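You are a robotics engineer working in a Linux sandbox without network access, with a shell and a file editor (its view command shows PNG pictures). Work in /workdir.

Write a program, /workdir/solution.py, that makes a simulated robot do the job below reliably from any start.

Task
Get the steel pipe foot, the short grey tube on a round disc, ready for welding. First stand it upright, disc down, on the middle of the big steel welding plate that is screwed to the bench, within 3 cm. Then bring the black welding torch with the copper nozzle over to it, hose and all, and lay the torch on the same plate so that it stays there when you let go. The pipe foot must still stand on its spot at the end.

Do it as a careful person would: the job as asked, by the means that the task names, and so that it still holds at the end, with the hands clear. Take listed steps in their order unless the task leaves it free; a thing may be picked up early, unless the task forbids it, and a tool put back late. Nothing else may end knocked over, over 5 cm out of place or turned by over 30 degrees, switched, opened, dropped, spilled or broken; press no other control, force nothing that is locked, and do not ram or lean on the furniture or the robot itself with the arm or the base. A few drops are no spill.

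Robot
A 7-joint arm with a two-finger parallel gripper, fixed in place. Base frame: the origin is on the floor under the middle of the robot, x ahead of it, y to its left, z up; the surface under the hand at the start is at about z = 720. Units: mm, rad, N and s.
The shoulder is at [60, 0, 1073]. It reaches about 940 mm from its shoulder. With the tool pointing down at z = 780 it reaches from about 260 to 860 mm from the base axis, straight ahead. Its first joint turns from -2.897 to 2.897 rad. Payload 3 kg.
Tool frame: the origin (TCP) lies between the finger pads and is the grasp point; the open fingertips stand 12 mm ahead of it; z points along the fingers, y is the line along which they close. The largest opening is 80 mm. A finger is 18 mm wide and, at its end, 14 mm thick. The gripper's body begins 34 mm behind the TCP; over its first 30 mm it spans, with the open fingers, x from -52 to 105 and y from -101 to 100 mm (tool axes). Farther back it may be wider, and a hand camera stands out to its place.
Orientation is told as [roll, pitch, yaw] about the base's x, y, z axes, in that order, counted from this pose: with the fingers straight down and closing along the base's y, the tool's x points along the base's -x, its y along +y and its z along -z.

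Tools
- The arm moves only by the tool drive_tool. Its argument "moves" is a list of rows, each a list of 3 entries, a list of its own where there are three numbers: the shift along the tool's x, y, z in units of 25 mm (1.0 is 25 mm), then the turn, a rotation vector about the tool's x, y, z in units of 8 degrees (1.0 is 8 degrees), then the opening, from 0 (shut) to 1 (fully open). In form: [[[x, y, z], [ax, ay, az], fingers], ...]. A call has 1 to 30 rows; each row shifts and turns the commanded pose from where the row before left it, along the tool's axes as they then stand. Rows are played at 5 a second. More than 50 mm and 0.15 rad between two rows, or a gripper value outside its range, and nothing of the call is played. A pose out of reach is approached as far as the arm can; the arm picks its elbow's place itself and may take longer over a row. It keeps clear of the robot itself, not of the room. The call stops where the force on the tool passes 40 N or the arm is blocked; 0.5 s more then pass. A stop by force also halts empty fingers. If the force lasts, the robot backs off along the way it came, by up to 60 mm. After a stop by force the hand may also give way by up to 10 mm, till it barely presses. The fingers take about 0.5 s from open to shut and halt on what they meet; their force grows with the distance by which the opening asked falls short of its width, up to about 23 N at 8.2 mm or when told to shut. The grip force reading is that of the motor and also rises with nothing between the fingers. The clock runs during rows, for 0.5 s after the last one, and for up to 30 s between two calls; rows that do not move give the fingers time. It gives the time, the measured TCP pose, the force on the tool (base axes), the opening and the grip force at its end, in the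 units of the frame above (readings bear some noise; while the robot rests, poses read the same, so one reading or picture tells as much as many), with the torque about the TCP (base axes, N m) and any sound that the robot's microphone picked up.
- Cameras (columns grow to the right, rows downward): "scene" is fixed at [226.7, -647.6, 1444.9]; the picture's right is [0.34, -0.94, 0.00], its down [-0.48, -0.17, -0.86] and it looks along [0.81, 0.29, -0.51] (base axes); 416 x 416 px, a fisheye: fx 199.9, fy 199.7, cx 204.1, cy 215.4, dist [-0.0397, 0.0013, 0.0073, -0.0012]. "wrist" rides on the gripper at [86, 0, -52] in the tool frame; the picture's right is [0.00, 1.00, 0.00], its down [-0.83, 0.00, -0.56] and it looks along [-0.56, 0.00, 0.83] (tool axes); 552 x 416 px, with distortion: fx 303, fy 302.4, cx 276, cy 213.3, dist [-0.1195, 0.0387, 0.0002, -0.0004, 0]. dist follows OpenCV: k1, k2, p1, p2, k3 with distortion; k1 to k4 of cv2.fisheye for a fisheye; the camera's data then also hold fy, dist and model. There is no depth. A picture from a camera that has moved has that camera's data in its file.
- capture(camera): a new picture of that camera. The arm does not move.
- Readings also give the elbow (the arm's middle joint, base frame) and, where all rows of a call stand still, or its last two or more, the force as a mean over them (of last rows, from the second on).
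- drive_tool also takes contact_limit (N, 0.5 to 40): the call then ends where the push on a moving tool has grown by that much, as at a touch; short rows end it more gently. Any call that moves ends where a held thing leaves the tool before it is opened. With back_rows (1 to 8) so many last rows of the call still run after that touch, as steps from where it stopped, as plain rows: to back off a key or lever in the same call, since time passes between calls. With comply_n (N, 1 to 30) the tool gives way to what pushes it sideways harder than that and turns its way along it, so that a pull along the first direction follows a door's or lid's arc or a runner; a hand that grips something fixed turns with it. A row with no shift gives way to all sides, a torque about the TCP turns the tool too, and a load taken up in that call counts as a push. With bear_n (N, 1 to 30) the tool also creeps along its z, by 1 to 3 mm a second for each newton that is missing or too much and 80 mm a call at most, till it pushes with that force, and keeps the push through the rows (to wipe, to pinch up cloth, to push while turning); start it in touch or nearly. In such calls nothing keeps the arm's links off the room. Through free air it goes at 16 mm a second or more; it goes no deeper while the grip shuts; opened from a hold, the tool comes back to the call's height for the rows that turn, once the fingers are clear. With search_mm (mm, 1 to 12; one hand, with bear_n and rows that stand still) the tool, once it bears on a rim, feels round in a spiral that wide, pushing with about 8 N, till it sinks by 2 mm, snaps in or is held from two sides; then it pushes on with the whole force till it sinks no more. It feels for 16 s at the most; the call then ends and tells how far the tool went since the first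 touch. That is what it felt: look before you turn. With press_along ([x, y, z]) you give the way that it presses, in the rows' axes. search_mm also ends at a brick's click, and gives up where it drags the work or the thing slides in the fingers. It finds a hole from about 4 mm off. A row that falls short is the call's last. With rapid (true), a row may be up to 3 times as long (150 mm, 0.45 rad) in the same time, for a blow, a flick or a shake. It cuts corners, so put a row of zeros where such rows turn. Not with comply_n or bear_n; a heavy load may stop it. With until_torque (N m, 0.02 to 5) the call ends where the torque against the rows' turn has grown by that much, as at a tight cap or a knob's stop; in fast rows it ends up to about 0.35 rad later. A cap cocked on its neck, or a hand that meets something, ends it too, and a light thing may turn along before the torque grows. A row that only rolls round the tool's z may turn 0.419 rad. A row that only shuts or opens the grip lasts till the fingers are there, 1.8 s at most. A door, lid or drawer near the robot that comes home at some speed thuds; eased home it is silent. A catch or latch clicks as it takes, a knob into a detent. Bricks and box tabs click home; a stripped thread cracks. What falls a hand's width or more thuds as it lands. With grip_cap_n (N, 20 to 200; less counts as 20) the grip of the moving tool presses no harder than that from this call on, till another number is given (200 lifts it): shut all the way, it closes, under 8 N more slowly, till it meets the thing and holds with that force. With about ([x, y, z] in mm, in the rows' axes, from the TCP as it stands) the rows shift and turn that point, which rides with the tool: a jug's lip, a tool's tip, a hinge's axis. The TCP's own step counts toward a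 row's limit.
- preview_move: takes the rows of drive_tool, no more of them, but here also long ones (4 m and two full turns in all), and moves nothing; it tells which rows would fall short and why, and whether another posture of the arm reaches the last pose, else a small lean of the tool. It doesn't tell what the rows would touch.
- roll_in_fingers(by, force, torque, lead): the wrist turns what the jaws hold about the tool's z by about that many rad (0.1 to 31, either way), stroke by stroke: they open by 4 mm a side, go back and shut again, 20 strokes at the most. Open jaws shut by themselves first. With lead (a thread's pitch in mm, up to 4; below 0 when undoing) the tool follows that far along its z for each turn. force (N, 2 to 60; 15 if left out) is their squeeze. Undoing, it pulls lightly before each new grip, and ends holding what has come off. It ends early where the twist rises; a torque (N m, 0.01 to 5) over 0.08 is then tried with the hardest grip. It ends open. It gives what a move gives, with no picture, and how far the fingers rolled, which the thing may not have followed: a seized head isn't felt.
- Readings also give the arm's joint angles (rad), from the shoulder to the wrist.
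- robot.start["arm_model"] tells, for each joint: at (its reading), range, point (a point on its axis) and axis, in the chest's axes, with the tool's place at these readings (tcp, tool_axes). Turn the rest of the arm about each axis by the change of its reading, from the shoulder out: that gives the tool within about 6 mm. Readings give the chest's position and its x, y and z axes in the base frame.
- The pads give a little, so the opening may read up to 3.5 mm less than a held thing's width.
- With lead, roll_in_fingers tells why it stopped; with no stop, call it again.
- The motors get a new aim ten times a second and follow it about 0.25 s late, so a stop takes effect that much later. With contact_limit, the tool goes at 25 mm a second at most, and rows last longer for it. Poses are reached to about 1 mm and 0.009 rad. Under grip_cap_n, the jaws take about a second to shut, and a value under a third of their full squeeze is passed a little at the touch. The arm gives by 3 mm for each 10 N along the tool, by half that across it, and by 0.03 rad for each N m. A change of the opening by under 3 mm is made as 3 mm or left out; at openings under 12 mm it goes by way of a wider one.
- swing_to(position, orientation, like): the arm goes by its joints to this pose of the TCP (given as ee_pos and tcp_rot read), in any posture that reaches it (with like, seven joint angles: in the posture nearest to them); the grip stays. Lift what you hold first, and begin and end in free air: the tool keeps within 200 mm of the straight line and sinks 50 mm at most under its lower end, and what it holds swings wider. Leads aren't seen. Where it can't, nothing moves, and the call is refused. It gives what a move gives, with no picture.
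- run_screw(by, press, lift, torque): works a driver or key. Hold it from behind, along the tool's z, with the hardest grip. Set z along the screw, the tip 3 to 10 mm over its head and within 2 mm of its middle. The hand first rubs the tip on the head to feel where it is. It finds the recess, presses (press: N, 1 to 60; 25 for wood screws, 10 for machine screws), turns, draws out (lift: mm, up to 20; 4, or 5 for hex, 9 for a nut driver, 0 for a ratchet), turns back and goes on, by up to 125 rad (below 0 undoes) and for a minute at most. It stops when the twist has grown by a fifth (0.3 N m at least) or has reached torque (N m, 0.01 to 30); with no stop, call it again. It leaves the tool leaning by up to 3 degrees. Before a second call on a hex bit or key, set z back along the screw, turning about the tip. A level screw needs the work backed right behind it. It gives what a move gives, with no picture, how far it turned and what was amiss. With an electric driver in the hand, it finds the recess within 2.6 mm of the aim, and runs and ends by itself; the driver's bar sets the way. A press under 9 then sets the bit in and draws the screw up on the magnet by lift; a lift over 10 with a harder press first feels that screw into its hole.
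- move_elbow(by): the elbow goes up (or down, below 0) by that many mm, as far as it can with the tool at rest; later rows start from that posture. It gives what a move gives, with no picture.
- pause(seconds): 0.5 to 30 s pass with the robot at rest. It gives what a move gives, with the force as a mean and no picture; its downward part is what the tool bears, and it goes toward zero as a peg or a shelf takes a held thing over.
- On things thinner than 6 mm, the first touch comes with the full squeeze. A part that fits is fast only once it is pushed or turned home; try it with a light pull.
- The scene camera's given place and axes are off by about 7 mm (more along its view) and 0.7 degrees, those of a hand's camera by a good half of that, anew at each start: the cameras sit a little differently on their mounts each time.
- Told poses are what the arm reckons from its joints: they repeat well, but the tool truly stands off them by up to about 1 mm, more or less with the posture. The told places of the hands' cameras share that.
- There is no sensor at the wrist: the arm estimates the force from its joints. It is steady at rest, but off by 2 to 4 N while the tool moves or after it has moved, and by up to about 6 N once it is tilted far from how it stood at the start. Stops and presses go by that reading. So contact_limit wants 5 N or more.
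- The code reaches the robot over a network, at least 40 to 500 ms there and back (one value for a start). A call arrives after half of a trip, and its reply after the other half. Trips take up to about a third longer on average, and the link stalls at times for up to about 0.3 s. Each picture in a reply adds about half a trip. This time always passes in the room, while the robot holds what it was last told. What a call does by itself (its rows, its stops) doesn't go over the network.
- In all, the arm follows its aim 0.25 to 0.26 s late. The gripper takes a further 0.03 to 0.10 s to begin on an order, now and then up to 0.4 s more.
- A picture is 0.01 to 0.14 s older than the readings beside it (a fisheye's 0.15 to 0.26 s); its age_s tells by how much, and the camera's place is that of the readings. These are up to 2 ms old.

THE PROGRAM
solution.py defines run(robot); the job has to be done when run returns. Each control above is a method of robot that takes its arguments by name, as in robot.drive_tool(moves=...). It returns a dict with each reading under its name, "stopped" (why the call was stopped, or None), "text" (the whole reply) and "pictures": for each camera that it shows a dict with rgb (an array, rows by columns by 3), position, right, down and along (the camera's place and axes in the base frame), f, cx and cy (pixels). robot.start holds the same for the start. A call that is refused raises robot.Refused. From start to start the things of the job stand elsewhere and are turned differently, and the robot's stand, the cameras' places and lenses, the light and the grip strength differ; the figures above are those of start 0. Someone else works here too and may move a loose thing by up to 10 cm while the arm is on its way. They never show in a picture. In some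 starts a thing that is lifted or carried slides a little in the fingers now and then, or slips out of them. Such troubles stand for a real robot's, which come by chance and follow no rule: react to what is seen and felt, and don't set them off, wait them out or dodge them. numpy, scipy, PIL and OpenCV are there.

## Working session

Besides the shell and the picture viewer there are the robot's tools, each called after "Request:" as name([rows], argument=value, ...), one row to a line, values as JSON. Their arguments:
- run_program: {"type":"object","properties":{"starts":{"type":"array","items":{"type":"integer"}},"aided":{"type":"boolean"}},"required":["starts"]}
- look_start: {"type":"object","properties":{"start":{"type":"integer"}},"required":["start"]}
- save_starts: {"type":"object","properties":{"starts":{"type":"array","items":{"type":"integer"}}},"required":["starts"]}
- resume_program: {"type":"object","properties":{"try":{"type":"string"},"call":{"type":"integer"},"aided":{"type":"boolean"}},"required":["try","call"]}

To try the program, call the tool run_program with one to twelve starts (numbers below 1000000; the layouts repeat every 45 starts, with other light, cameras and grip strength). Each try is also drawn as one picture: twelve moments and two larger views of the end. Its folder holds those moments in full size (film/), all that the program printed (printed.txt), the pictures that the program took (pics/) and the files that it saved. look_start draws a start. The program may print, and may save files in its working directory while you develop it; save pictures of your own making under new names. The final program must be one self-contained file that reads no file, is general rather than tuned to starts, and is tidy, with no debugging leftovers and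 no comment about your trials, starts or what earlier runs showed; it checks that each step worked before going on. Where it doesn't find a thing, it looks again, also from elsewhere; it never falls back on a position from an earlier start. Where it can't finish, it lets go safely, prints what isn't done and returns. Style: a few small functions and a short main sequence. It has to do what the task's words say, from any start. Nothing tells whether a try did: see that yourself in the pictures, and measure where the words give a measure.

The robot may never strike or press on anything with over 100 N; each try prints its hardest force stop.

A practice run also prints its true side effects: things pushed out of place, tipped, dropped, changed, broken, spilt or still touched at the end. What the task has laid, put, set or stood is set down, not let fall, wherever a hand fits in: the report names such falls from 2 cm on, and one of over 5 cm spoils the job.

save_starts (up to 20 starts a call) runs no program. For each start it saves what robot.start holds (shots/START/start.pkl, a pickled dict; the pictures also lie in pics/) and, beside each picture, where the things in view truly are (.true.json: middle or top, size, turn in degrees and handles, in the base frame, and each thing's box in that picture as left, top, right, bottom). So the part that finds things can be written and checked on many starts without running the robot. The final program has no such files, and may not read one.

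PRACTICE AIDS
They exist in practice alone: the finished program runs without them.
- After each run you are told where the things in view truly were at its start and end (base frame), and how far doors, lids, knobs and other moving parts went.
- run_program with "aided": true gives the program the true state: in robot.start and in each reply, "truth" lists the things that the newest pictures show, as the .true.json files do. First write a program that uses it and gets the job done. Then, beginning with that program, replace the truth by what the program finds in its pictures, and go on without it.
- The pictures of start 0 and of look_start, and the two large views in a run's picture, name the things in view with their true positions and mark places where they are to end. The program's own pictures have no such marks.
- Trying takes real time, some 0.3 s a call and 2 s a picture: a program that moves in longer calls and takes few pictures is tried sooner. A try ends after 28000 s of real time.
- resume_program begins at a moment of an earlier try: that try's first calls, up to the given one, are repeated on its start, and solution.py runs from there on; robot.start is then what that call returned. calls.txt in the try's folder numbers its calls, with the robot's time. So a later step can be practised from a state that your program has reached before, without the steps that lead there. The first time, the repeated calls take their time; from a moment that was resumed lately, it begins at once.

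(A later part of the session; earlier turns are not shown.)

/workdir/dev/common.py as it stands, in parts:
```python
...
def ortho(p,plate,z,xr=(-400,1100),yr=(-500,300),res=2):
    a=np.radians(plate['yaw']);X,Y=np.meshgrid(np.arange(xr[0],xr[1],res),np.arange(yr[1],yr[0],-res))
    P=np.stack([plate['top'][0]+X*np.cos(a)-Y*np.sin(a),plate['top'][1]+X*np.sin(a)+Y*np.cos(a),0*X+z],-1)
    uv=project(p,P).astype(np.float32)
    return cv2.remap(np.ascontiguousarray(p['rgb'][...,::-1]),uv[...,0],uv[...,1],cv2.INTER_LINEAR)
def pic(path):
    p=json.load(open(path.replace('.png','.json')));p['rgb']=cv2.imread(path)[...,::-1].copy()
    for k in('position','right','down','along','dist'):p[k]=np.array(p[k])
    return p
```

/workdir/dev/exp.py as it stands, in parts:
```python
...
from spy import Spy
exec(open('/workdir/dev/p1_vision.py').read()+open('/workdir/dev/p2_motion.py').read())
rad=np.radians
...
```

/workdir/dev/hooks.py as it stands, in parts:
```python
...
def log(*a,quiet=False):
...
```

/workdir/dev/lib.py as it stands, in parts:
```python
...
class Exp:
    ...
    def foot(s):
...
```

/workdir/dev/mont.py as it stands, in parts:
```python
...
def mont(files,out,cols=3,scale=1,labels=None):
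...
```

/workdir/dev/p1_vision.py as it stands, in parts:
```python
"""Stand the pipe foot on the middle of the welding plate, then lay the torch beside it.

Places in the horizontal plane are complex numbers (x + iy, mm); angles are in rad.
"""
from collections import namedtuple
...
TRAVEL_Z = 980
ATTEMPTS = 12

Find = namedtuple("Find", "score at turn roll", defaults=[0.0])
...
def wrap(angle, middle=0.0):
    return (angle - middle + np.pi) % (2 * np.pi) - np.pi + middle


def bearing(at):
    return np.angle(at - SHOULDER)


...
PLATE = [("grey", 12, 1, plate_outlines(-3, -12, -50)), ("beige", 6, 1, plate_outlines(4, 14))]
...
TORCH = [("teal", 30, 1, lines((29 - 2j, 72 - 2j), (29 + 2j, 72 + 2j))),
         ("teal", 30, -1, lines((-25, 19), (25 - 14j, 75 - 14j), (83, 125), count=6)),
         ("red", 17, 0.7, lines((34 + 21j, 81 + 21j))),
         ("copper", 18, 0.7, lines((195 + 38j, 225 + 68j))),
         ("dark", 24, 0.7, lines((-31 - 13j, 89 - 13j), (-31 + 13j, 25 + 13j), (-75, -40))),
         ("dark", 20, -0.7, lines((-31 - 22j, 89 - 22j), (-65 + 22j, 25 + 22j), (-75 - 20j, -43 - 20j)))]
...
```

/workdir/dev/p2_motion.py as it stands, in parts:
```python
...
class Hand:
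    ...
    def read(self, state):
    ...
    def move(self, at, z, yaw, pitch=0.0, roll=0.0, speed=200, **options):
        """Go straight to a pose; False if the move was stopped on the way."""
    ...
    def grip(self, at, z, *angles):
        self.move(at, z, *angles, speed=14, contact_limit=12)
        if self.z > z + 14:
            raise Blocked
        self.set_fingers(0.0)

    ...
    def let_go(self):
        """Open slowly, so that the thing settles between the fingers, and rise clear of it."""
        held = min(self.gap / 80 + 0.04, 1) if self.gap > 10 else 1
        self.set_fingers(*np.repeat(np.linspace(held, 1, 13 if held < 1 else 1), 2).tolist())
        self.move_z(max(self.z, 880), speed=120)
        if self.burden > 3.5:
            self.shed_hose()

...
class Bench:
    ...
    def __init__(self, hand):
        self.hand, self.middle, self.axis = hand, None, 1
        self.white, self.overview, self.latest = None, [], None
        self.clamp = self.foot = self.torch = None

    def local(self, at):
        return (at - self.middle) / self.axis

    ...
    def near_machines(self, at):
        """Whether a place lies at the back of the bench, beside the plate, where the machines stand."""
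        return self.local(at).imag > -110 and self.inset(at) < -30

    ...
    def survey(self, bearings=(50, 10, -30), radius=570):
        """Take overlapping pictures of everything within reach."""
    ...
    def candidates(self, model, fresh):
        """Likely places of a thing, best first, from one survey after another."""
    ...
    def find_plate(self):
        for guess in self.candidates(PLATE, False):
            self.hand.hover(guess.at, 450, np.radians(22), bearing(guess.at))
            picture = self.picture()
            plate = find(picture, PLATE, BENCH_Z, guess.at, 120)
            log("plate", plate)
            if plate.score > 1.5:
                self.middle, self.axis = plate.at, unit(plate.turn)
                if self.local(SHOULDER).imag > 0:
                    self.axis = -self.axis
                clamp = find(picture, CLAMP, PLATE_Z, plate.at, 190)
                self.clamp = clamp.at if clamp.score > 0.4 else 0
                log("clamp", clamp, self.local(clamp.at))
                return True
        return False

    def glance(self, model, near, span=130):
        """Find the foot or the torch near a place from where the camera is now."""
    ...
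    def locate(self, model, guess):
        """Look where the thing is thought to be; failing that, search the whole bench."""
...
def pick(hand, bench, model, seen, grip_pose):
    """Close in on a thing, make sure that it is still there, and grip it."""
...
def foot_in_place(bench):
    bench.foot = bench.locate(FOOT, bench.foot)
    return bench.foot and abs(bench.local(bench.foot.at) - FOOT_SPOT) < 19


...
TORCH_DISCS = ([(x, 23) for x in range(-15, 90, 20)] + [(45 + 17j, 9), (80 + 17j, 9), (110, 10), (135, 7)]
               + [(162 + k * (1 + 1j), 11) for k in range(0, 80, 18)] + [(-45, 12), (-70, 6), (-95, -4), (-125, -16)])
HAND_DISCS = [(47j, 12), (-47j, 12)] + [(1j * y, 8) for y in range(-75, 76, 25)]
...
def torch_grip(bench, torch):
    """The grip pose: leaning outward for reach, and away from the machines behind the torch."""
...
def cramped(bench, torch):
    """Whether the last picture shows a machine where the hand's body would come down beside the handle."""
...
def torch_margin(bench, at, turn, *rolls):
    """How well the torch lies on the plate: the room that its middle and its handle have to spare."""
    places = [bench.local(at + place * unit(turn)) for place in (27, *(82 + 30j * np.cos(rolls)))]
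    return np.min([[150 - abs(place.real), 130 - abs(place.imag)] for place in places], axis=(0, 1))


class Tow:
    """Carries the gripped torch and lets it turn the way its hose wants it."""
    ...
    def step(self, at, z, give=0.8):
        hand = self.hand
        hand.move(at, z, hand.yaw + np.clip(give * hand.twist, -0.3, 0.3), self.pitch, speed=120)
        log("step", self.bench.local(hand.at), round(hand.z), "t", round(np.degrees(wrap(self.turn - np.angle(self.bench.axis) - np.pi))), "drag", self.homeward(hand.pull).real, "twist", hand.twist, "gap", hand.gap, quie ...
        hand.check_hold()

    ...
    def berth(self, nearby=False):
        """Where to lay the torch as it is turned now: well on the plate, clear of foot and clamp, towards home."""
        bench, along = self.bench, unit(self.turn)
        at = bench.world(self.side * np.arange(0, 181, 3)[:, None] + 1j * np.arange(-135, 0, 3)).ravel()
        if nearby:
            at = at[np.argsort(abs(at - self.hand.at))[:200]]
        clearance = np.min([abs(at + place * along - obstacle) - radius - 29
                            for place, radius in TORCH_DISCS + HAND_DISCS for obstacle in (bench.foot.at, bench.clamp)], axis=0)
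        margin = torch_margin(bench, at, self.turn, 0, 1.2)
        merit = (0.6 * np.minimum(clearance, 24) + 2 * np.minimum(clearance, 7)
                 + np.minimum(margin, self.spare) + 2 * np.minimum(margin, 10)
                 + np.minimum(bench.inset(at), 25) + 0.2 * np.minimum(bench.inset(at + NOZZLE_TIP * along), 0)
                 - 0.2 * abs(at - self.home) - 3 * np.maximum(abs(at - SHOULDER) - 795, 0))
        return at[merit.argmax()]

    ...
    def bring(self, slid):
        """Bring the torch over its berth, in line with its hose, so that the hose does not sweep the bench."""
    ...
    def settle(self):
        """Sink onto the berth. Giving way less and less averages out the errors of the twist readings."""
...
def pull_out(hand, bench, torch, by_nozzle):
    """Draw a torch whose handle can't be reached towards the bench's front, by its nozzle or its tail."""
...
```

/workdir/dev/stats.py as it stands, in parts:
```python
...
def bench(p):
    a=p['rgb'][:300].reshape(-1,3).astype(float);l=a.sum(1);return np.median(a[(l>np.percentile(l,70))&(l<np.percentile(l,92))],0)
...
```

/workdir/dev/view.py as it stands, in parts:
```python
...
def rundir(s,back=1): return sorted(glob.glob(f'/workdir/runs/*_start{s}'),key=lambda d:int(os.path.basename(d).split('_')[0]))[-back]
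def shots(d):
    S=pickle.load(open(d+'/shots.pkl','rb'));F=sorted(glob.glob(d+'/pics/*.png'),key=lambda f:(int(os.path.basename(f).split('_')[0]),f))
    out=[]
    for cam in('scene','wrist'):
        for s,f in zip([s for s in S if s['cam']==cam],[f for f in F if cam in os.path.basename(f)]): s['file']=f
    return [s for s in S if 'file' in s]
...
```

View /workdir/dev/t.png

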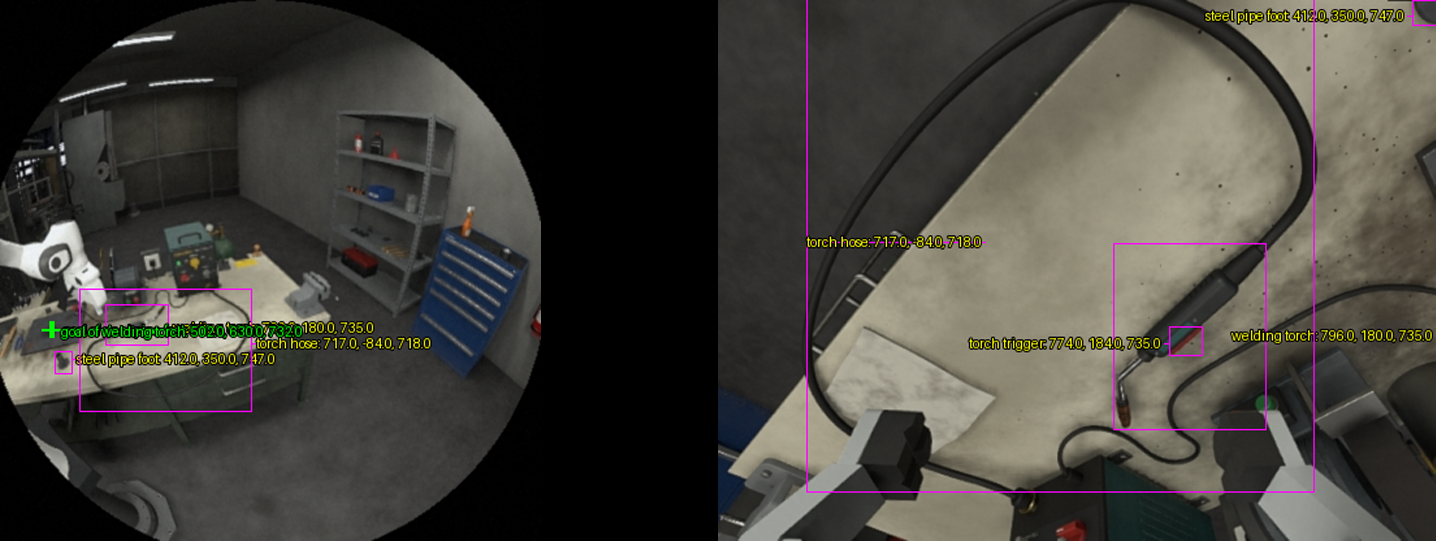

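```bash
cd /workdir/dev && cat steps; ./steps 197 1 40; python3 - <<'E'
from view import *
ims=[];L=[]
for s in('197','208','183','189'):
    S=[x for x in shots(rundir(s)) if x['cam']=='wrist'];P=dict([x for x in S if 'welding plate' in x['truth']][-1]['truth']['welding plate']);a=np.radians(P['yaw'])
    P['top']=np.array(P['top'])+10*np.array([np.cos(a)-np.sin(a),np.sin(a)+np.cos(a),0])
    for x in (S[2],S[3],S[-1]): ims.append(ortho(pic(x['file']),P,724,(-100,1200),(-500,300),2.6));L.append(s)
mont(ims,'t.png',3,1,L)
E
```

```text
#!/bin/bash
d=$(ls -d /workdir/runs/*_start$1 | sort -V | tail -1); grep "DETAIL step\|RESULT easy\|RESULT laid\|RESULT slipped" $d/log.txt | sed -n "${2:-1},${3:-40}p" | sed 's/DETAIL step //;s/ gap 3[34].*//;s/drag //;s/twist //;s/RESULT //;s/\[.*//' | tr '\n' ';'; echo
(266,-130) 790 t 149 2.3 -0.28;(264,-134) 851 t 137 -0.42 -0.05;(264,-152) 909 t 135 0.92 -0.21;(264,-173) 964 t 125 0.71 -0.20;(265,-208) 999 t 117 0.71 0.14;(209,-225) 1000 t 122 5.8 -0.40;(199,-216) 1000 t 106 2.1 -0.12;easy True 2.1 106;(167,-167) 992 t 100 4.6 -0.27;(137,-116) 984 t 88 6.4 -0.46;(116,-60) 976 t 71 4.7 -0.18;(138,-33) 970 t 63 1.1 0.28;(140,-29) 910 t 75 2.7 -0.06;(114,-13) 859 t 72 4.0 -0.11;(97,-3) 830 t 68 6.6 -0.32;(94,-4) 822 t 54 1.2 0.36;(143,-25) 828 t 70 0.99 0.20;(147,-25) 824 t 78 4.9 -0.23;(103,-4) 829 t 67 7.1 -0.42;(100,-3) 825 t 56 2.5 0.20;(142,-24) 830 t 65 1.3 0.23;(139,-25) 800 t 69 2.1 0.20;(142,-30) 776 t 71 2.3 -0.22;(138,-32) 763 t 68 4.7 0.11;laid (138,-33) 764 t 68 1.2 -0.14 34.1 ;(143,-42) 772 t 69 -0.99 0.43;laid (144,-42) 762 t 69 2.9 0.29 34.1 ;(150,-51) 772 t 69 -0.71 0.43;laid (151,-50) 761 t 68 0.71 0.29 34.1 ;(157,-61) 769 t 69 -0.35 0.33;(169,-108) 790 t 85 1.1 0.12;(164,-169) 790 t 91 2.4 0.14;(158,-228) 790 t 97 1.9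 -0.20;(154,-248) 789 t 88 0.57 0.32;(155,-249) 848 t 102 4.7 -0.25;(154,-248) 910 t 91 3.3 -0.18;(155,-251) 968 t 82 4.5 -0.07;(155,-248) 1000 t 79 3.9 -0.18;(174,-246) 1000 t 72 0.99 0.25;easy False 0.99 72;
```

View /workdir/dev/t.png

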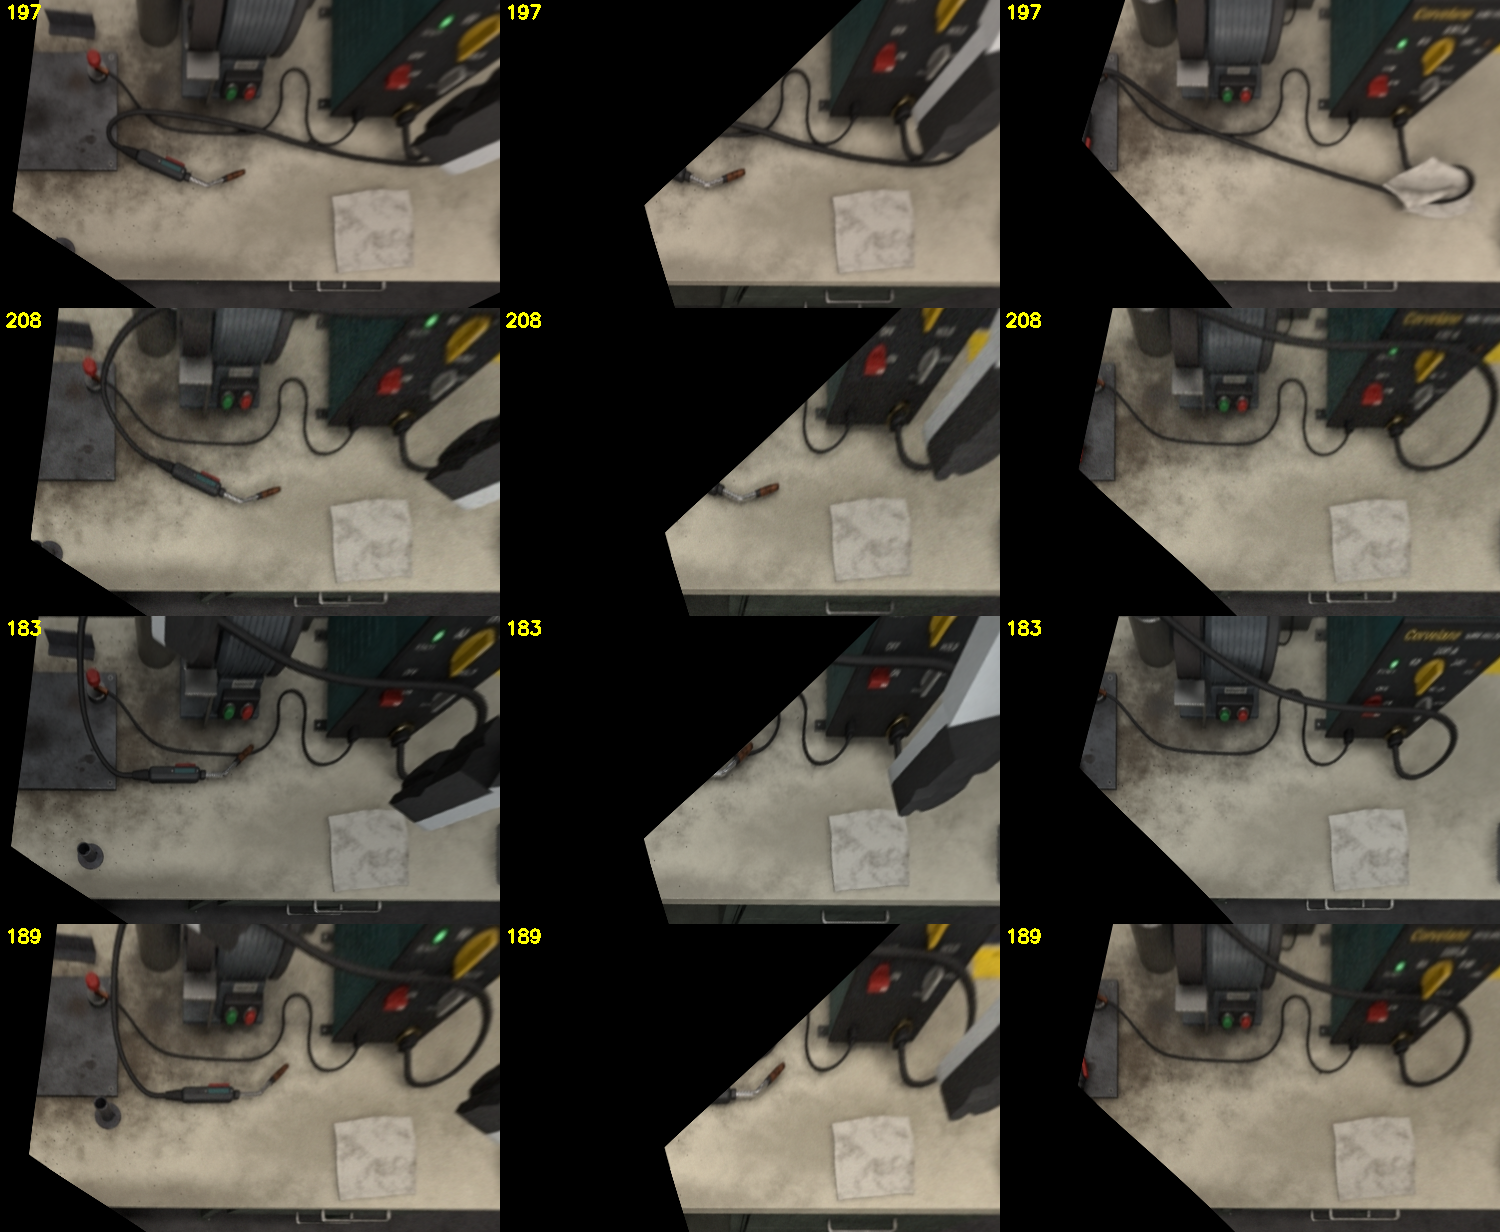

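```bash
cd /workdir/dev && python3 - <<'E'
s=open('p2_motion.py').read()
s=s.replace("        self.clamp = self.foot = self.torch = None\n","        self.clamps, self.foot, self.torch = [], None, None\n")
s=s.replace("self.clamp = clamp.at if clamp.score > 0.4 else 0","self.clamps = [clamp] if clamp.score > 0.4 else []")
s=s.replace("""        clearance = np.min([abs(at + place * along - obstacle) - radius - 29
                            for place, radius in TORCH_DISCS + HAND_DISCS for obstacle in (bench.foot.at, bench.clamp)], axis=0)
""","""        clearance = np.min([abs(at + place * along - obstacle.at) - radius - 29
                            for place, radius in TORCH_DISCS + HAND_DISCS
                            for obstacle in (bench.foot, *bench.clamps)], axis=0)
""")
open('p2_motion.py','w').write(s)
E
./final; python3 -m pyflakes ../solution.py 2>&1 | head; awk 'length>120{print FILENAME": "FNR": "length}' ../solution.py; sed -n '135,420p' ../solution.py
```

```text
1
630 ../solution.py
python3.13: No module named pyflakes
../solution.py: 205: 123
    is_round = model is not PLATE and model is not TORCH
    step = 10 if model is PLATE else 4 if span > 200 else 2.5
    rolls = np.radians([0, 55, 30, 85, -20] if model is TORCH else [0])
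    turns = [0] if is_round else np.radians(range(0, 360, 5))
    coarse = best(match(picture, model, level, near, span, step, turns, roll) for roll in rolls[:2])
    turns = [0] if is_round else coarse.turn + np.radians(np.arange(-7, 8))
    return best(match(picture, model, level, coarse.at, 4 * step, 1, turns, roll) for roll in rolls)


# ---------------------------------------------------------------- moving

class Missed(Exception):
    """The thing is not in the fingers, or has left them."""


class Blocked(Missed):
    """The hand met something on its way down."""


def tool_axes(yaw, pitch, roll=0.0):
    return Rotation.from_euler("xyz", [roll, pitch, yaw]) * Rotation.from_euler("y", np.pi)


def wrist_yaw(yaw, at):
    """The same yaw, counted so that it lies within the wrist's range at that place."""
    return wrap(yaw, bearing(at) + np.pi / 4)


class Hand:
    def __init__(self, robot):
        self.robot, self.opening, self.idle_loads = robot, 1.0, []
        self.read(robot.start)

    def read(self, state):
        x, y, self.z = state["ee_pos"]
        self.roll, self.pitch, yaw = state["tcp_rot"]
        self.at = x + 1j * y
        self.yaw = wrist_yaw(yaw, self.at)
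        self.gap, self.stopped = state["finger_gap"], state.get("stopped")
        self.elbow_aside = abs(state["joint angles"][2]) > 0.7
        load = np.array([*state["ft_force"], state["torque"][2]])
        if self.opening == 1 and self.z > 830 and not self.stopped:
            self.idle_loads.append(load)
        fx, fy, fz, self.twist = load - np.median(self.idle_loads or [0], axis=0)
        self.pull, self.burden = fx + 1j * fy, -fz

    def move(self, at, z, yaw, pitch=0.0, roll=0.0, speed=200, **options):
        """Go straight to a pose; False if the move was stopped on the way."""
        start = np.array([self.at.real, self.at.imag, self.z, self.yaw, self.pitch, self.roll])
        change = np.array([at.real, at.imag, z, yaw, pitch, roll]) - start
        count = int(max(np.linalg.norm(change[:3]) * 5 / speed, abs(change[3:]).sum() / 0.12)) + 1
        axes = [tool_axes(*(start + change * k / count)[3:]) for k in range(count + 1)]
        rows = [[(a.inv().apply(change[:3]) / count / 25).tolist(),
                 ((a.inv() * b).as_rotvec(degrees=True) / 8).tolist(), self.opening]
                for a, b in zip(axes, axes[1:])]
        for first in range(0, count, 30):
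            self.read(self.robot.drive_tool(moves=rows[first:first + 30], **options))
            if self.stopped:
                return False
        return True

    def move_z(self, z, **options):
        return self.move(self.at, z, self.yaw, self.pitch, self.roll, **options)

    def travel(self, at, z, yaw, pitch):
        """Cross the bench high up, by the joints, so that the arm arrives with its elbow on top."""
        if self.z < TRAVEL_Z - 10:
            self.move_z(TRAVEL_Z)
        posture = [float(bearing(at)), 0.4, 0, 1.8, 0, 0.9, float(bearing(at) - yaw)]
        try:
            self.read(self.robot.swing_to(position=[at.real, at.imag, z], orientation=[0, pitch, wrap(yaw)], like=posture))
        except self.robot.Refused:
            self.move(at, z, yaw, pitch)

    def set_fingers(self, *openings):
        self.opening = openings[-1]
        self.read(self.robot.drive_tool(moves=[[[0, 0, 0], [0, 0, 0], opening] for opening in openings]))

    def check_hold(self):
        if self.gap < 10:
            raise Missed

    def grip(self, at, z, *angles):
        self.move(at, z, *angles, speed=14, contact_limit=12)
        if self.z > z + 14:
            raise Blocked
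        self.set_fingers(0.0)

    def set_down(self, z):
        """Lower the held thing till it bears; where it meets something early, press on gently."""
        for _ in range(2):
            if self.z > z + 8:
                self.move_z(z - 16, speed=14, contact_limit=8)

    def let_go(self):
        """Open slowly, so that the thing settles between the fingers, and rise clear of it."""
        held = min(self.gap / 80 + 0.04, 1) if self.gap > 10 else 1
        self.set_fingers(*np.repeat(np.linspace(held, 1, 13 if held < 1 else 1), 2).tolist())
        self.move_z(max(self.z, 880), speed=120)
        if self.burden > 3.5:
            self.shed_hose()

    def shed_hose(self):
        """The hose hangs on the gripper's body: dip one side, or else the other, and draw it out from under."""
        at, across = self.at, 1j * unit(self.yaw)
        first = np.copysign(1, (self.pull / across).real)
        for side in (first, -first):
            self.move(at + 120 * side * across, 850, self.yaw, 0, 0.7 * side, contact_limit=12)
            if self.burden < 3:
                break
        self.move_z(TRAVEL_Z)

    def hover(self, target, distance, tilt, yaw):
        """Bring the camera to this distance from a place on the bench, tilted from the vertical."""
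        pitch = np.radians(26) - tilt
        lens = tool_axes(yaw, pitch).apply([86, 0, -52])
        at = target - distance * np.sin(tilt) * unit(yaw) - complex(*lens[:2])
        z = BENCH_Z + distance * np.cos(tilt) - lens[2]
        yaw = wrist_yaw(yaw, at)
        if abs(at - self.at) > 150 or abs(yaw - self.yaw) > 0.8 or self.elbow_aside:
            self.travel(at, max(z, TRAVEL_Z), yaw, pitch)
        if abs(at - self.at) + abs(z - self.z) + 100 * abs(yaw - self.yaw) + 100 * abs(pitch - self.pitch) > 8:
            self.move(at, z, yaw, pitch)


# ---------------------------------------------------------------- finding the things

class Bench:
    """What is known of the bench. Its own frame has the plate's middle as origin and y away from the robot."""

    def __init__(self, hand):
        self.hand, self.middle, self.axis = hand, None, 1
        self.white, self.overview, self.latest = None, [], None
        self.clamps, self.foot, self.torch = [], None, None

    def local(self, at):
        return (at - self.middle) / self.axis

    def world(self, place):
        return self.middle + place * self.axis

    def inset(self, at):
        """How far a place lies inside the plate's edges."""
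        place = self.local(at)
        return np.minimum(PLATE_HALF.real - abs(place.real), PLATE_HALF.imag - abs(place.imag))

    def near_machines(self, at):
        """Whether a place lies at the back of the bench, beside the plate, where the machines stand."""
        return self.local(at).imag > -110 and self.inset(at) < -30

    def level(self, at):
        return PLATE_Z if self.inset(at) > 0 else BENCH_Z

    def picture(self):
        raw = self.hand.robot.capture(camera="wrist")["pictures"]["wrist"]
        return raw if self.white is None else add_cues(raw, self.white)

    def survey(self, bearings=(50, 10, -30), radius=570):
        """Take overlapping pictures of everything within reach."""
        shots = []
        for angle in np.radians(bearings):
            self.hand.hover(SHOULDER + radius * unit(angle), 600, np.radians(25), angle)
            shots.append((self.picture(), SHOULDER + radius * unit(angle)))
        if self.white is None:
            self.white = bench_colour([picture for picture, _ in shots])
        self.overview = [(add_cues(picture, self.white), middle) for picture, middle in shots]

    def candidates(self, model, fresh):
        """Likely places of a thing, best first, from one survey after another."""
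        for bearings, radius in (((50, 10, -30), 570), ((-30, 15, 60), 430), ((70, 30, -10, -50), 680)):
            if fresh or not self.overview:
                self.survey(bearings, radius)
            finds = [find(picture, model, BENCH_Z, middle, 420) for picture, middle in self.overview]
            finds = [f for f in finds if 200 < abs(f.at - SHOULDER) < 920]
            yield from sorted(finds, key=lambda f: -f.score)[:2]
            fresh = True

    def find_plate(self):
        for guess in self.candidates(PLATE, False):
            self.hand.hover(guess.at, 450, np.radians(22), bearing(guess.at))
            picture = self.picture()
            plate = find(picture, PLATE, BENCH_Z, guess.at, 120)
            if plate.score > 1.5:
                self.middle, self.axis = plate.at, unit(plate.turn)
                if self.local(SHOULDER).imag > 0:
                    self.axis = -self.axis
                clamp = find(picture, CLAMP, PLATE_Z, plate.at, 190)
                self.clamps = [clamp] if clamp.score > 0.4 else []
                return True
        return False

    def glance(self, model, near, span=130):
        """Find the foot or the torch near a place from where the camera is now."""
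        picture = self.latest = self.picture()
        seen = find(picture, model, self.level(near), near, span)
        if self.level(seen.at) != self.level(near):
            seen = find(picture, model, self.level(seen.at), seen.at, 30)
        return seen if seen.score > 1.55 else None

    def rise(self, model, seen):
        """How far above its support the thing lies, if a close look shows it where it was seen before."""
        picture = self.picture()
        rises, least = ((0, 12, 24, 36), 1.55) if model is TORCH else ((0,), 1.3)
        for rise in rises:
            again = find(picture, model, self.level(seen.at) + rise, seen.at, 40)
            if again.score > least and abs(again.at - seen.at) < 16 and abs(wrap(again.turn - seen.turn)) < 0.2:
                return rise
        raise Missed

    def inspect(self, model, guess):
        """Look closely, following the thing until it lies where the camera is aimed."""
        for _ in range(3):
            if model is TORCH:
                target = guess.at + 60 * unit(guess.turn) - 50 * unit(bearing(guess.at))
                self.hand.hover(target, 330, np.radians(8), torch_yaw(guess))
            else:
                self.hand.hover(guess.at, 260, np.radians(26), bearing(guess.at))
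            seen = self.glance(model, guess.at, 190)
            if seen is None or (abs(seen.at - guess.at) < 40 and abs(wrap(seen.turn - guess.turn)) < 0.6):
                return seen
            guess = seen
        return seen

    def locate(self, model, guess):
        """Look where the thing is thought to be; failing that, search the whole bench."""
        seen = guess and self.inspect(model, guess)
        if not seen:
            for hint in self.candidates(model, fresh=guess is not None):
                seen = self.inspect(model, hint)
                if seen:
                    break
        return seen


def pick(hand, bench, model, seen, grip_pose):
    """Close in on a thing, make sure that it is still there, and grip it."""
    at, z, *angles = grip_pose
    x, y, down = tool_axes(*angles).apply([0, 0, 1])
    slant = (x + 1j * y) / down
    hand.move(at + 150 * slant, z + 150, *angles)
    if not hand.move(at + 55 * slant, z + 55, *angles, contact_limit=14):
        raise Blocked
    rise = bench.rise(model, seen)
    hand.grip(at + rise * slant, z + rise, *angles)
    if not 25 < hand.gap < 54:
        raise Missed


# ---------------------------------------------------------------- the pipe foot

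FOOT_SPOT = -6 - 6j
FOOT_GRIP = 35
FOOT_CARRY_Z = 804  # low, in case it slips, but with the fingertips above its rim once it stands on the plate


def stand_foot(hand, bench):
    """Carry the foot to the plate's middle. The hand leans outward, for reach."""
    spot, lean = bench.world(FOOT_SPOT), np.radians(-18)
    for _ in range(ATTEMPTS):
        foot = bench.foot = bench.locate(FOOT, bench.foot)
        if not foot:
            return False
        if abs(foot.at - spot) < 14:
            return True
        with suppress(Missed):
            pick(hand, bench, FOOT, foot, (foot.at, bench.level(foot.at) + FOOT_GRIP, bearing(foot.at), lean))
            if hand.move_z(FOOT_CARRY_Z, speed=100):
                hand.move(spot, FOOT_CARRY_Z, bearing(spot), lean, speed=120)
            bench.foot = foot._replace(at=hand.at)
            hand.check_hold()
            hand.set_down(PLATE_Z + FOOT_GRIP)
        hand.let_go()
    return False


def foot_in_place(bench):
    bench.foot = bench.locate(FOOT, bench.foot)
    return bench.foot and abs(bench.local(bench.foot.at) - FOOT_SPOT) < 19


# ---------------------------------------------------------------- the torch

# Discs (place, radius) in the torch's frame: its outline with the first stretch of hose, and the open hand.
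TORCH_DISCS = ([(x, 23) for x in range(-15, 90, 20)] + [(45 + 17j, 9), (80 + 17j, 9), (110, 10), (135, 7)]
               + [(162 + k * (1 + 1j), 11) for k in range(0, 80, 18)] + [(-45, 12), (-70, 6), (-95, -4), (-125, -16)])
HAND_DISCS = [(47j, 12), (-47j, 12)] + [(1j * y, 8) for y in range(-75, 76, 25)]
```

```bash
cd /workdir/dev && grep -h "RESULT slipped" ../runs/0[3-4]*/log.txt | awk '{print $3,$4,$5}' | sort -k3 -n | awk '{printf "%s %s %s; ", substr($1,1,1),$2,$3}' | fold -w 3000; echo; sed -n '/^NOZZLE_TIP/,$p' ../solution.py
```

```text
M (312,-87) 745; M (314,-85) 745; M (314,-86) 745; M (314,-86) 745; M (315,-84) 745; M (316,-85) 745; M (316,-85) 745; M (319,-86) 745; M (317,-86) 748; B (297,-109) 760; B (642,-127) 760; B (378,-109) 762; M (488,-278) 781; M (503,-289) 789; M (569,-320) 789; M (632,-252) 789; M (422,-201) 790; M (427,-256) 790; M (445,-157) 790; M (454,-134) 790; M (455,-130) 790; M (509,-152) 790; M (590,-137) 790; M (630,-257) 790; M (633,-155) 790; M (640,-256) 790; M (236,-143) 791; M (236,-144) 791; M (458,-306) 791; M (613,-195) 791; M (236,-143) 792; M (236,-143) 792; M (236,-144) 792; M (236,-144) 792; M (236,-144) 792; M (238,-143) 792; M (291,-118) 792; M (294,-117) 792; M (294,-117) 792; M (294,-117) 792; M (294,-118) 792; M (295,-118) 792; M (295,-118) 792; M (236,-143) 793; M (238,-143) 793; M (238,-144) 793; M (308,-98) 796; M (306,-97) 797; M (428,-210) 818; B (517,-157) 834; B (518,-145) 837; B (517,-150) 838; B (519,-146) 841; M (426,-182) 850; B (515,-165) 870; B (516,-165) 871; B (510,-162) 882; B (510,-162) 889; B (507,-162) 897; B (505,-161) 904; B (502,-160) 912; B (493,-158) 942; 
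NOZZLE_TIP = 237 + 72j
CARRY_Z, SWING_Z = 830, 1000
TAUT = 13


def torch_yaw(torch):
    """Of the two ways round that the hand can grip the torch, the one that leaves the wrist most room."""
    middle = bearing(torch.at) + np.pi / 4
    return middle + wrap(2 * (torch.turn - middle)) / 2


def torch_grip(bench, torch):
    """The grip pose: leaning outward for reach, and away from the machines behind the torch."""
    yaw = torch_yaw(torch)
    lean = np.radians(8) * unit(bearing(torch.at) - yaw)
    z = bench.level(torch.at) + 17
    if not bench.near_machines(torch.at):
        return torch.at, z, yaw, -lean.real, 0.0
    side = np.clip(2 * (bench.axis / unit(yaw)).real, -1, 1)
    return torch.at - 14j * side * unit(yaw), z + 6 * abs(side), yaw, -lean.real, side * np.radians(12)


def cramped(bench, torch):
    """Whether the last picture shows a machine where the hand's body would come down beside the handle."""
    patch = np.arange(-30, 31, 10)[:, None] + 1j * np.arange(40, 81, 5)
    sides = [torch.at + side * patch * unit(torch.turn) for side in (1, -1)]
    cover = max(np.mean(top_view(bench.latest, "grey", side, BENCH_Z) * (bench.inset(side) < -10)) for side in sides)
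    return cover > 0.33 and bench.near_machines(torch.at)


def torch_margin(bench, at, turn, *rolls):
    """How well the torch lies on the plate: the room that its middle and its handle have to spare."""
    places = [bench.local(at + place * unit(turn)) for place in (27, *(82 + 30j * np.cos(rolls)))]
    return np.min([[150 - abs(place.real), 130 - abs(place.imag)] for place in places], axis=(0, 1))


class Tow:
    """Carries the gripped torch and lets it turn the way its hose wants it."""

    def __init__(self, hand, bench, torch, home):
        self.hand, self.bench, self.home = hand, bench, home
        self.offset = hand.yaw - torch.turn
        self.pitch, self.spare = hand.pitch, 20
        self.side = np.sign(bench.local(home).real)

    @property
    def turn(self):
        return self.hand.yaw - self.offset

    def homeward(self, vector):
        """A vector counted with x towards the torch's home and y towards the bench's back."""
        vector = vector / self.bench.axis
        return self.side * vector.real + 1j * vector.imag

    def hose_leaves(self, low, high):
        """Whether the hose leaves the torch between these angles, counted from homeward towards the bench's back."""
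        return low < np.angle(self.homeward(-unit(self.turn))) < high

    def held_back(self):
        """Whether the hose pulls hard, or pulls and has no bend to give way with."""
        return self.homeward(self.hand.pull).real > (2.3 if self.hose_leaves(-0.55, 1.7) else 7)

    def crossing_height(self):
        """High, to lift the hose over what lies on the bench; but low where it could land on a machine."""
        return CARRY_Z if self.hose_leaves(0, 1.3) else SWING_Z - 30

    def step(self, at, z, give=0.8):
        hand = self.hand
        hand.move(at, z, hand.yaw + np.clip(give * hand.twist, -0.3, 0.3), self.pitch, speed=120)
        hand.check_hold()

    def go(self, aim, z):
        """Go in short steps to aim(), or as far as the hose allows."""
        for _ in range(20):
            way, rise = aim() - self.hand.at, z - self.hand.z
            against = -(self.hand.pull * unit(-np.angle(way))).real
            if against > TAUT and abs(way) > 10:
                break
            share = min(1, (60 if against < 8 else 25) / max(np.hypot(abs(way), rise), 1))
            self.step(self.hand.at + way * share, self.hand.z + rise * share)
            if share == 1 or self.hand.stopped:
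                break

    def lane(self, x, y):
        """An aim x from the plate's middle towards the torch's home, with torch and hose in front of all else."""
        def aim():
            depth = max(self.homeward(place * unit(self.turn)).imag for place in (NOZZLE_TIP, 162, -220))
            return self.bench.world(x * self.side + 1j * min(y, -depth - 30))
        return aim

    def berth(self, nearby=False):
        """Where to lay the torch as it is turned now: well on the plate, clear of foot and clamp, towards home."""
        bench, along = self.bench, unit(self.turn)
        at = bench.world(self.side * np.arange(0, 181, 3)[:, None] + 1j * np.arange(-135, 0, 3)).ravel()
        if nearby:
            at = at[np.argsort(abs(at - self.hand.at))[:200]]
        clearance = np.min([abs(at + place * along - obstacle.at) - radius - 29
                            for place, radius in TORCH_DISCS + HAND_DISCS
                            for obstacle in (bench.foot, *bench.clamps)], axis=0)
        margin = torch_margin(bench, at, self.turn, 0, 1.2)
        merit = (0.6 * np.minimum(clearance, 24) + 2 * np.minimum(clearance, 7)
                 + np.minimum(margin, self.spare) + 2 * np.minimum(margin, 10)
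                 + np.minimum(bench.inset(at), 25) + 0.2 * np.minimum(bench.inset(at + NOZZLE_TIP * along), 0)
                 - 0.2 * abs(at - self.home) - 3 * np.maximum(abs(at - SHOULDER) - 795, 0))
        return at[merit.argmax()]

    def draw_slack(self):
        """Pull more hose along the bench's front than the berth needs."""
        for x, z in ((200, SWING_Z), (-100, SWING_Z), (-170, 780)):
            self.go(self.lane(x, -400), z)
        self.go(self.lane(40, -180), self.crossing_height())
        self.spare = 13

    def bring(self, slid):
        """Bring the torch over its berth, in line with its hose, so that the hose does not sweep the bench."""
        self.hand.move_z(790, speed=60)
        self.hand.check_hold()
        x = self.homeward(self.hand.at - self.bench.middle).real
        y = np.clip(self.bench.local(self.hand.at - 250 * unit(self.turn)).imag, -380, -130)
        for x, z in ((x - 20, 790), (x - 20, SWING_Z), (min(x, 200), SWING_Z)):
            self.go(self.lane(x, y), z)
        if slid or self.held_back():
            self.draw_slack()
        self.go(self.berth, self.crossing_height())
        self.go(self.berth, CARRY_Z)

    def settle(self):
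        """Sink onto the berth. Giving way less and less averages out the errors of the twist readings."""
        hand = self.hand
        for give in (0.8, 0.7, 0.5):
            self.step(hand.at, CARRY_Z - 10 * give, give)
            self.go(self.berth, CARRY_Z)
        for z in (800, 775, 760):
            self.step(self.berth(nearby=True), z, 0.3)
        hand.set_down(PLATE_Z + 17)
        for _ in range(3):
            if hand.z < PLATE_Z + 26 or not self.hose_leaves(0, 1.75):
                break
            self.step(hand.at + (7 * self.side - 9j) * self.bench.axis, hand.z + 10, 0)  # ease the hose off the clamp
            hand.set_down(PLATE_Z + 17)


def pull_out(hand, bench, torch, by_nozzle):
    """Draw a torch whose handle can't be reached towards the bench's front, by its nozzle or its tail."""
    place, bend = (203 + 42j, np.pi / 4) if by_nozzle else (-95, 0)
    hold = Find(0, torch.at + place * unit(torch.turn), torch.turn + bend)
    yaw = torch_yaw(hold)
    lean = np.radians(np.interp(abs(hold.at - SHOULDER), [740, 820], [0, 14])) * unit(bearing(hold.at) - yaw)
    angles = yaw, -lean.real, lean.imag
    hand.move(hold.at, TRAVEL_Z, *angles)
    hand.move(hold.at, 880, *angles)
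    hand.grip(hold.at, bench.level(hold.at) + 19, *angles)
    hand.move(hold.at - 120j * bench.axis, hand.z, *angles, contact_limit=15)


def lay_torch(hand, bench):
    home = laid = None
    tries, pulls, blocked = 0, 0, False
    for _ in range(ATTEMPTS):
        torch = bench.torch = bench.locate(TORCH, bench.torch)
        if not torch:
            return False
        margin = torch_margin(bench, torch.at, torch.turn, torch.roll)
        if margin > np.clip(12 - 10 * tries, -25, 2):
            hand.robot.pause(seconds=3)
            later = bench.glance(TORCH, torch.at)
            if later and abs(later.at - torch.at) < 4:
                return True
            continue
        home = home or torch.at
        slid = laid is not None and abs(torch.at - laid) > 15
        try:
            if cramped(bench, torch) or blocked:
                blocked, pulls = False, pulls + 1
                pull_out(hand, bench, torch, pulls % 2)
            else:
                pick(hand, bench, TORCH, torch, torch_grip(bench, torch))
                tow = Tow(hand, bench, torch, home)
                try:
                    tow.bring(slid)
                    tow.settle()
                finally:
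                    bench.torch = Find(0, hand.at, tow.turn)
                tries, laid = tries + 1, hand.at
        except Missed as trouble:
            blocked = isinstance(trouble, Blocked) and bench.near_machines(torch.at)
        hand.let_go()
    return False


# ---------------------------------------------------------------- the job

def prepare_weld(hand, bench):
    """Do the steps in their order, and tell how far they got."""
    if not bench.find_plate():
        return "Not done: the welding plate was not found; foot and torch are untouched."
    for _ in range(2):
        if not stand_foot(hand, bench):
            return "Not done: the pipe foot does not stand on the plate's middle, so the torch was not laid beside it."
        if not lay_torch(hand, bench):
            return "Not done: the pipe foot was stood on the plate, but the torch does not lie there."
        if foot_in_place(bench):
            return "Done: the pipe foot stands on the plate's middle and the torch lies beside it."
    return "Not done: the torch lies on the plate, but the pipe foot has left its spot."


def run(robot):
    hand = Hand(robot)
    print(prepare_weld(hand, Bench(hand)))
    hand.move_z(max(hand.z, TRAVEL_Z))
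```

```bash
cd /workdir/dev && cp p2_motion.py p2_047.py && python3 - <<'E'
s=open('p2_motion.py').read()
def rep(a,b,n=1):
    global s
    assert s.count(a)>=1,a
    s=s.replace(a,b)
a=s.index("def lay_torch(");b=s.index("# ---------------------------------------------------------------- the job")
s=s[:a]+'''def stays(hand, bench, torch):
    hand.robot.pause(seconds=3)
    later = bench.glance(TORCH, torch.at)
    return later and abs(later.at - torch.at) < 4


def lay_torch(hand, bench):
    """Lay the torch on the plate, and again if it fell or its hose drew it away; each time less margin will do."""
    home = laid = None
    layings = pulls = 0
    blocked = dropped = False
    for _ in range(ATTEMPTS):
        torch = bench.torch = bench.locate(TORCH, bench.torch)
        if not torch:
            return False
        margin = torch_margin(bench, torch.at, torch.turn, torch.roll)
        log("margin", margin)
        if not dropped and margin > np.clip(12 - 10 * layings, -15, 2):
            if stays(hand, bench, torch):
                return True
            continue
        home = home or torch.at
        try:
            if blocked or cramped(bench, torch):
                blocked, pulls = False, pulls + 1
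                pull_out(hand, bench, torch, by_nozzle=pulls % 2)
            else:
                pick(hand, bench, TORCH, torch, torch_grip(bench, torch))
                tow, dropped = Tow(hand, bench, torch, home), True
                tow.bring(slid=laid is not None and abs(torch.at - laid) > 15)
                tow.settle()
                layings, laid, dropped = layings + 1, hand.at, False
        except Missed as trouble:
            blocked = isinstance(trouble, Blocked) and bench.near_machines(torch.at)
            log("slipped", type(trouble).__name__, bench.local(hand.at), hand.z)
        hand.let_go()
    return False


'''+s[b:]
rep('''    def step(self, at, z, give=0.8):
        hand = self.hand
        hand.move(at, z, hand.yaw + np.clip(give * hand.twist, -0.3, 0.3), self.pitch, speed=120)
''','''    def step(self, at, z, give=0.8):
        """Move a little, and give way to the hose's twist by so many rad for each N m."""
        hand = self.hand
        hand.move(at, z, hand.yaw + np.clip(give * hand.twist, -0.3, 0.3), self.pitch, speed=120)
        self.bench.torch = Find(0, hand.at, self.turn)
''')
rep('''        posture = [float(bearing(at)), 0.4, 0, 1.8, 0, 0.9, float(bearing(at) - yaw)]
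        try:
            self.read(self.robot.swing_to(position=[at.real, at.imag, z], orientation=[0, pitch, wrap(yaw)], like=posture))
''','''        like = [float(bearing(at)), 0.4, 0, 1.8, 0, 0.9, float(bearing(at) - yaw)]
        try:
            self.read(self.robot.swing_to(position=[at.real, at.imag, z], orientation=[0, pitch, wrap(yaw)], like=like))
''')
rep('''class Hand:
''','''class Hand:
    """The gripper: its pose, what it feels, and its moves."""

''')
rep('''    def read(self, state):
''','''    def read(self, state):
        """Take in a reply. Loads are counted from what the empty hand reads in free air."""
''')
rep('''    def grip(self, at, z, *angles):
''','''    def grip(self, at, z, *angles):
        """Feel the way down to the grip pose and shut the fingers."""
''')
rep('''    def find_plate(self):
''','''    def find_plate(self):
        """Set the bench's frame by the plate, and note the earth clamp that sits on it."""
''')
rep("self.candidates(PLATE, False)","self.candidates(PLATE, fresh=False)")
rep("def survey(self, bearings=(50, 10, -30), radius=570):","def survey(self, bearings, radius):")
rep("return seen if seen.score > 1.55 else None","return seen if seen.score > SURE else None")
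rep("((0, 12, 24, 36), 1.55) if model is TORCH else ((0,), 1.3)","((0, 12, 24, 36), SURE) if model is TORCH else ((0,), SURE - 0.25)")
rep("FOOT_SPOT = -6 - 6j\nFOOT_GRIP = 35\n","FOOT_SPOT = -6 - 6j  # in the bench's frame; a little to the near side, for reach\nFOOT_GRIP = 35  # above its disc's underside\n")
rep("TAUT = 13\n","TAUT = 13  # N: the hose is never pulled harder\n".replace("the hose is never pulled harder","at this pull the hose has no slack left"))
rep('''def foot_in_place(bench):
''','''def foot_in_place(bench):
    """Whether the foot still stands on its spot."""
''')
rep('''def stays(hand, bench, torch):
''','''def stays(hand, bench, torch):
    """Whether the torch is still in the same place a while later."""
''')
rep('''    """Carries the gripped torch and lets it turn the way its hose wants it."""
''','''    """Carries the gripped torch from its home, where it first lay, and lets it turn the way its hose wants it."""
''')
open('p2_motion.py','w').write(s)
s=open('p1_vision.py').read()
rep("ATTEMPTS = 12\n","ATTEMPTS = 15\nSURE = 1.55  # the least score at which a match counts as the thing\n")
rep('''"""Stand the pipe foot on the middle of the welding plate, then lay the torch beside it.

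''','''"""Stand the pipe foot on the middle of the welding plate, then lay the torch beside it.

Things are found by matching their outlines to the wrist camera's pictures, and looked at again after each step.
''')
open('p1_vision.py','w').write(s)
E
./final; grep -n 'log(' ../solution.py; awk 'length>120{print FILENAME": "FNR": "length}' ../solution.py; python3 - <<'E'
import ast,re
s=open('/workdir/solution.py').read();t=ast.parse(s)
names=[n.name for n in ast.walk(t) if isinstance(n,(ast.FunctionDef,ast.ClassDef))]+[x.id for n in ast.walk(t) if isinstance(n,ast.Assign) for g in n.targets for x in ast.walk(g) if isinstance(x,ast.Name)]
print('used once:',[n for n in set(names) if len(re.findall(r'\b'+n+r'\b',s))<2])
for f in ast.walk(t):
    if isinstance(f,ast.FunctionDef):
        st={x.id for x in ast.walk(f) if isinstance(x,ast.Name) and isinstance(x.ctx,ast.Store)};ld={x.id for x in ast.walk(f) if isinstance(x,ast.Name) and isinstance(x.ctx,ast.Load)}
        u=(st|{a.arg for a in f.args.args})-ld-{'_','self'}
        if u: print(f.name,u)
E
```

```text
1
643 ../solution.py
87:    r, g, b = np.moveaxis(np.log(rgb / white + 0.04), -1, 0)
used once: ['run']
```

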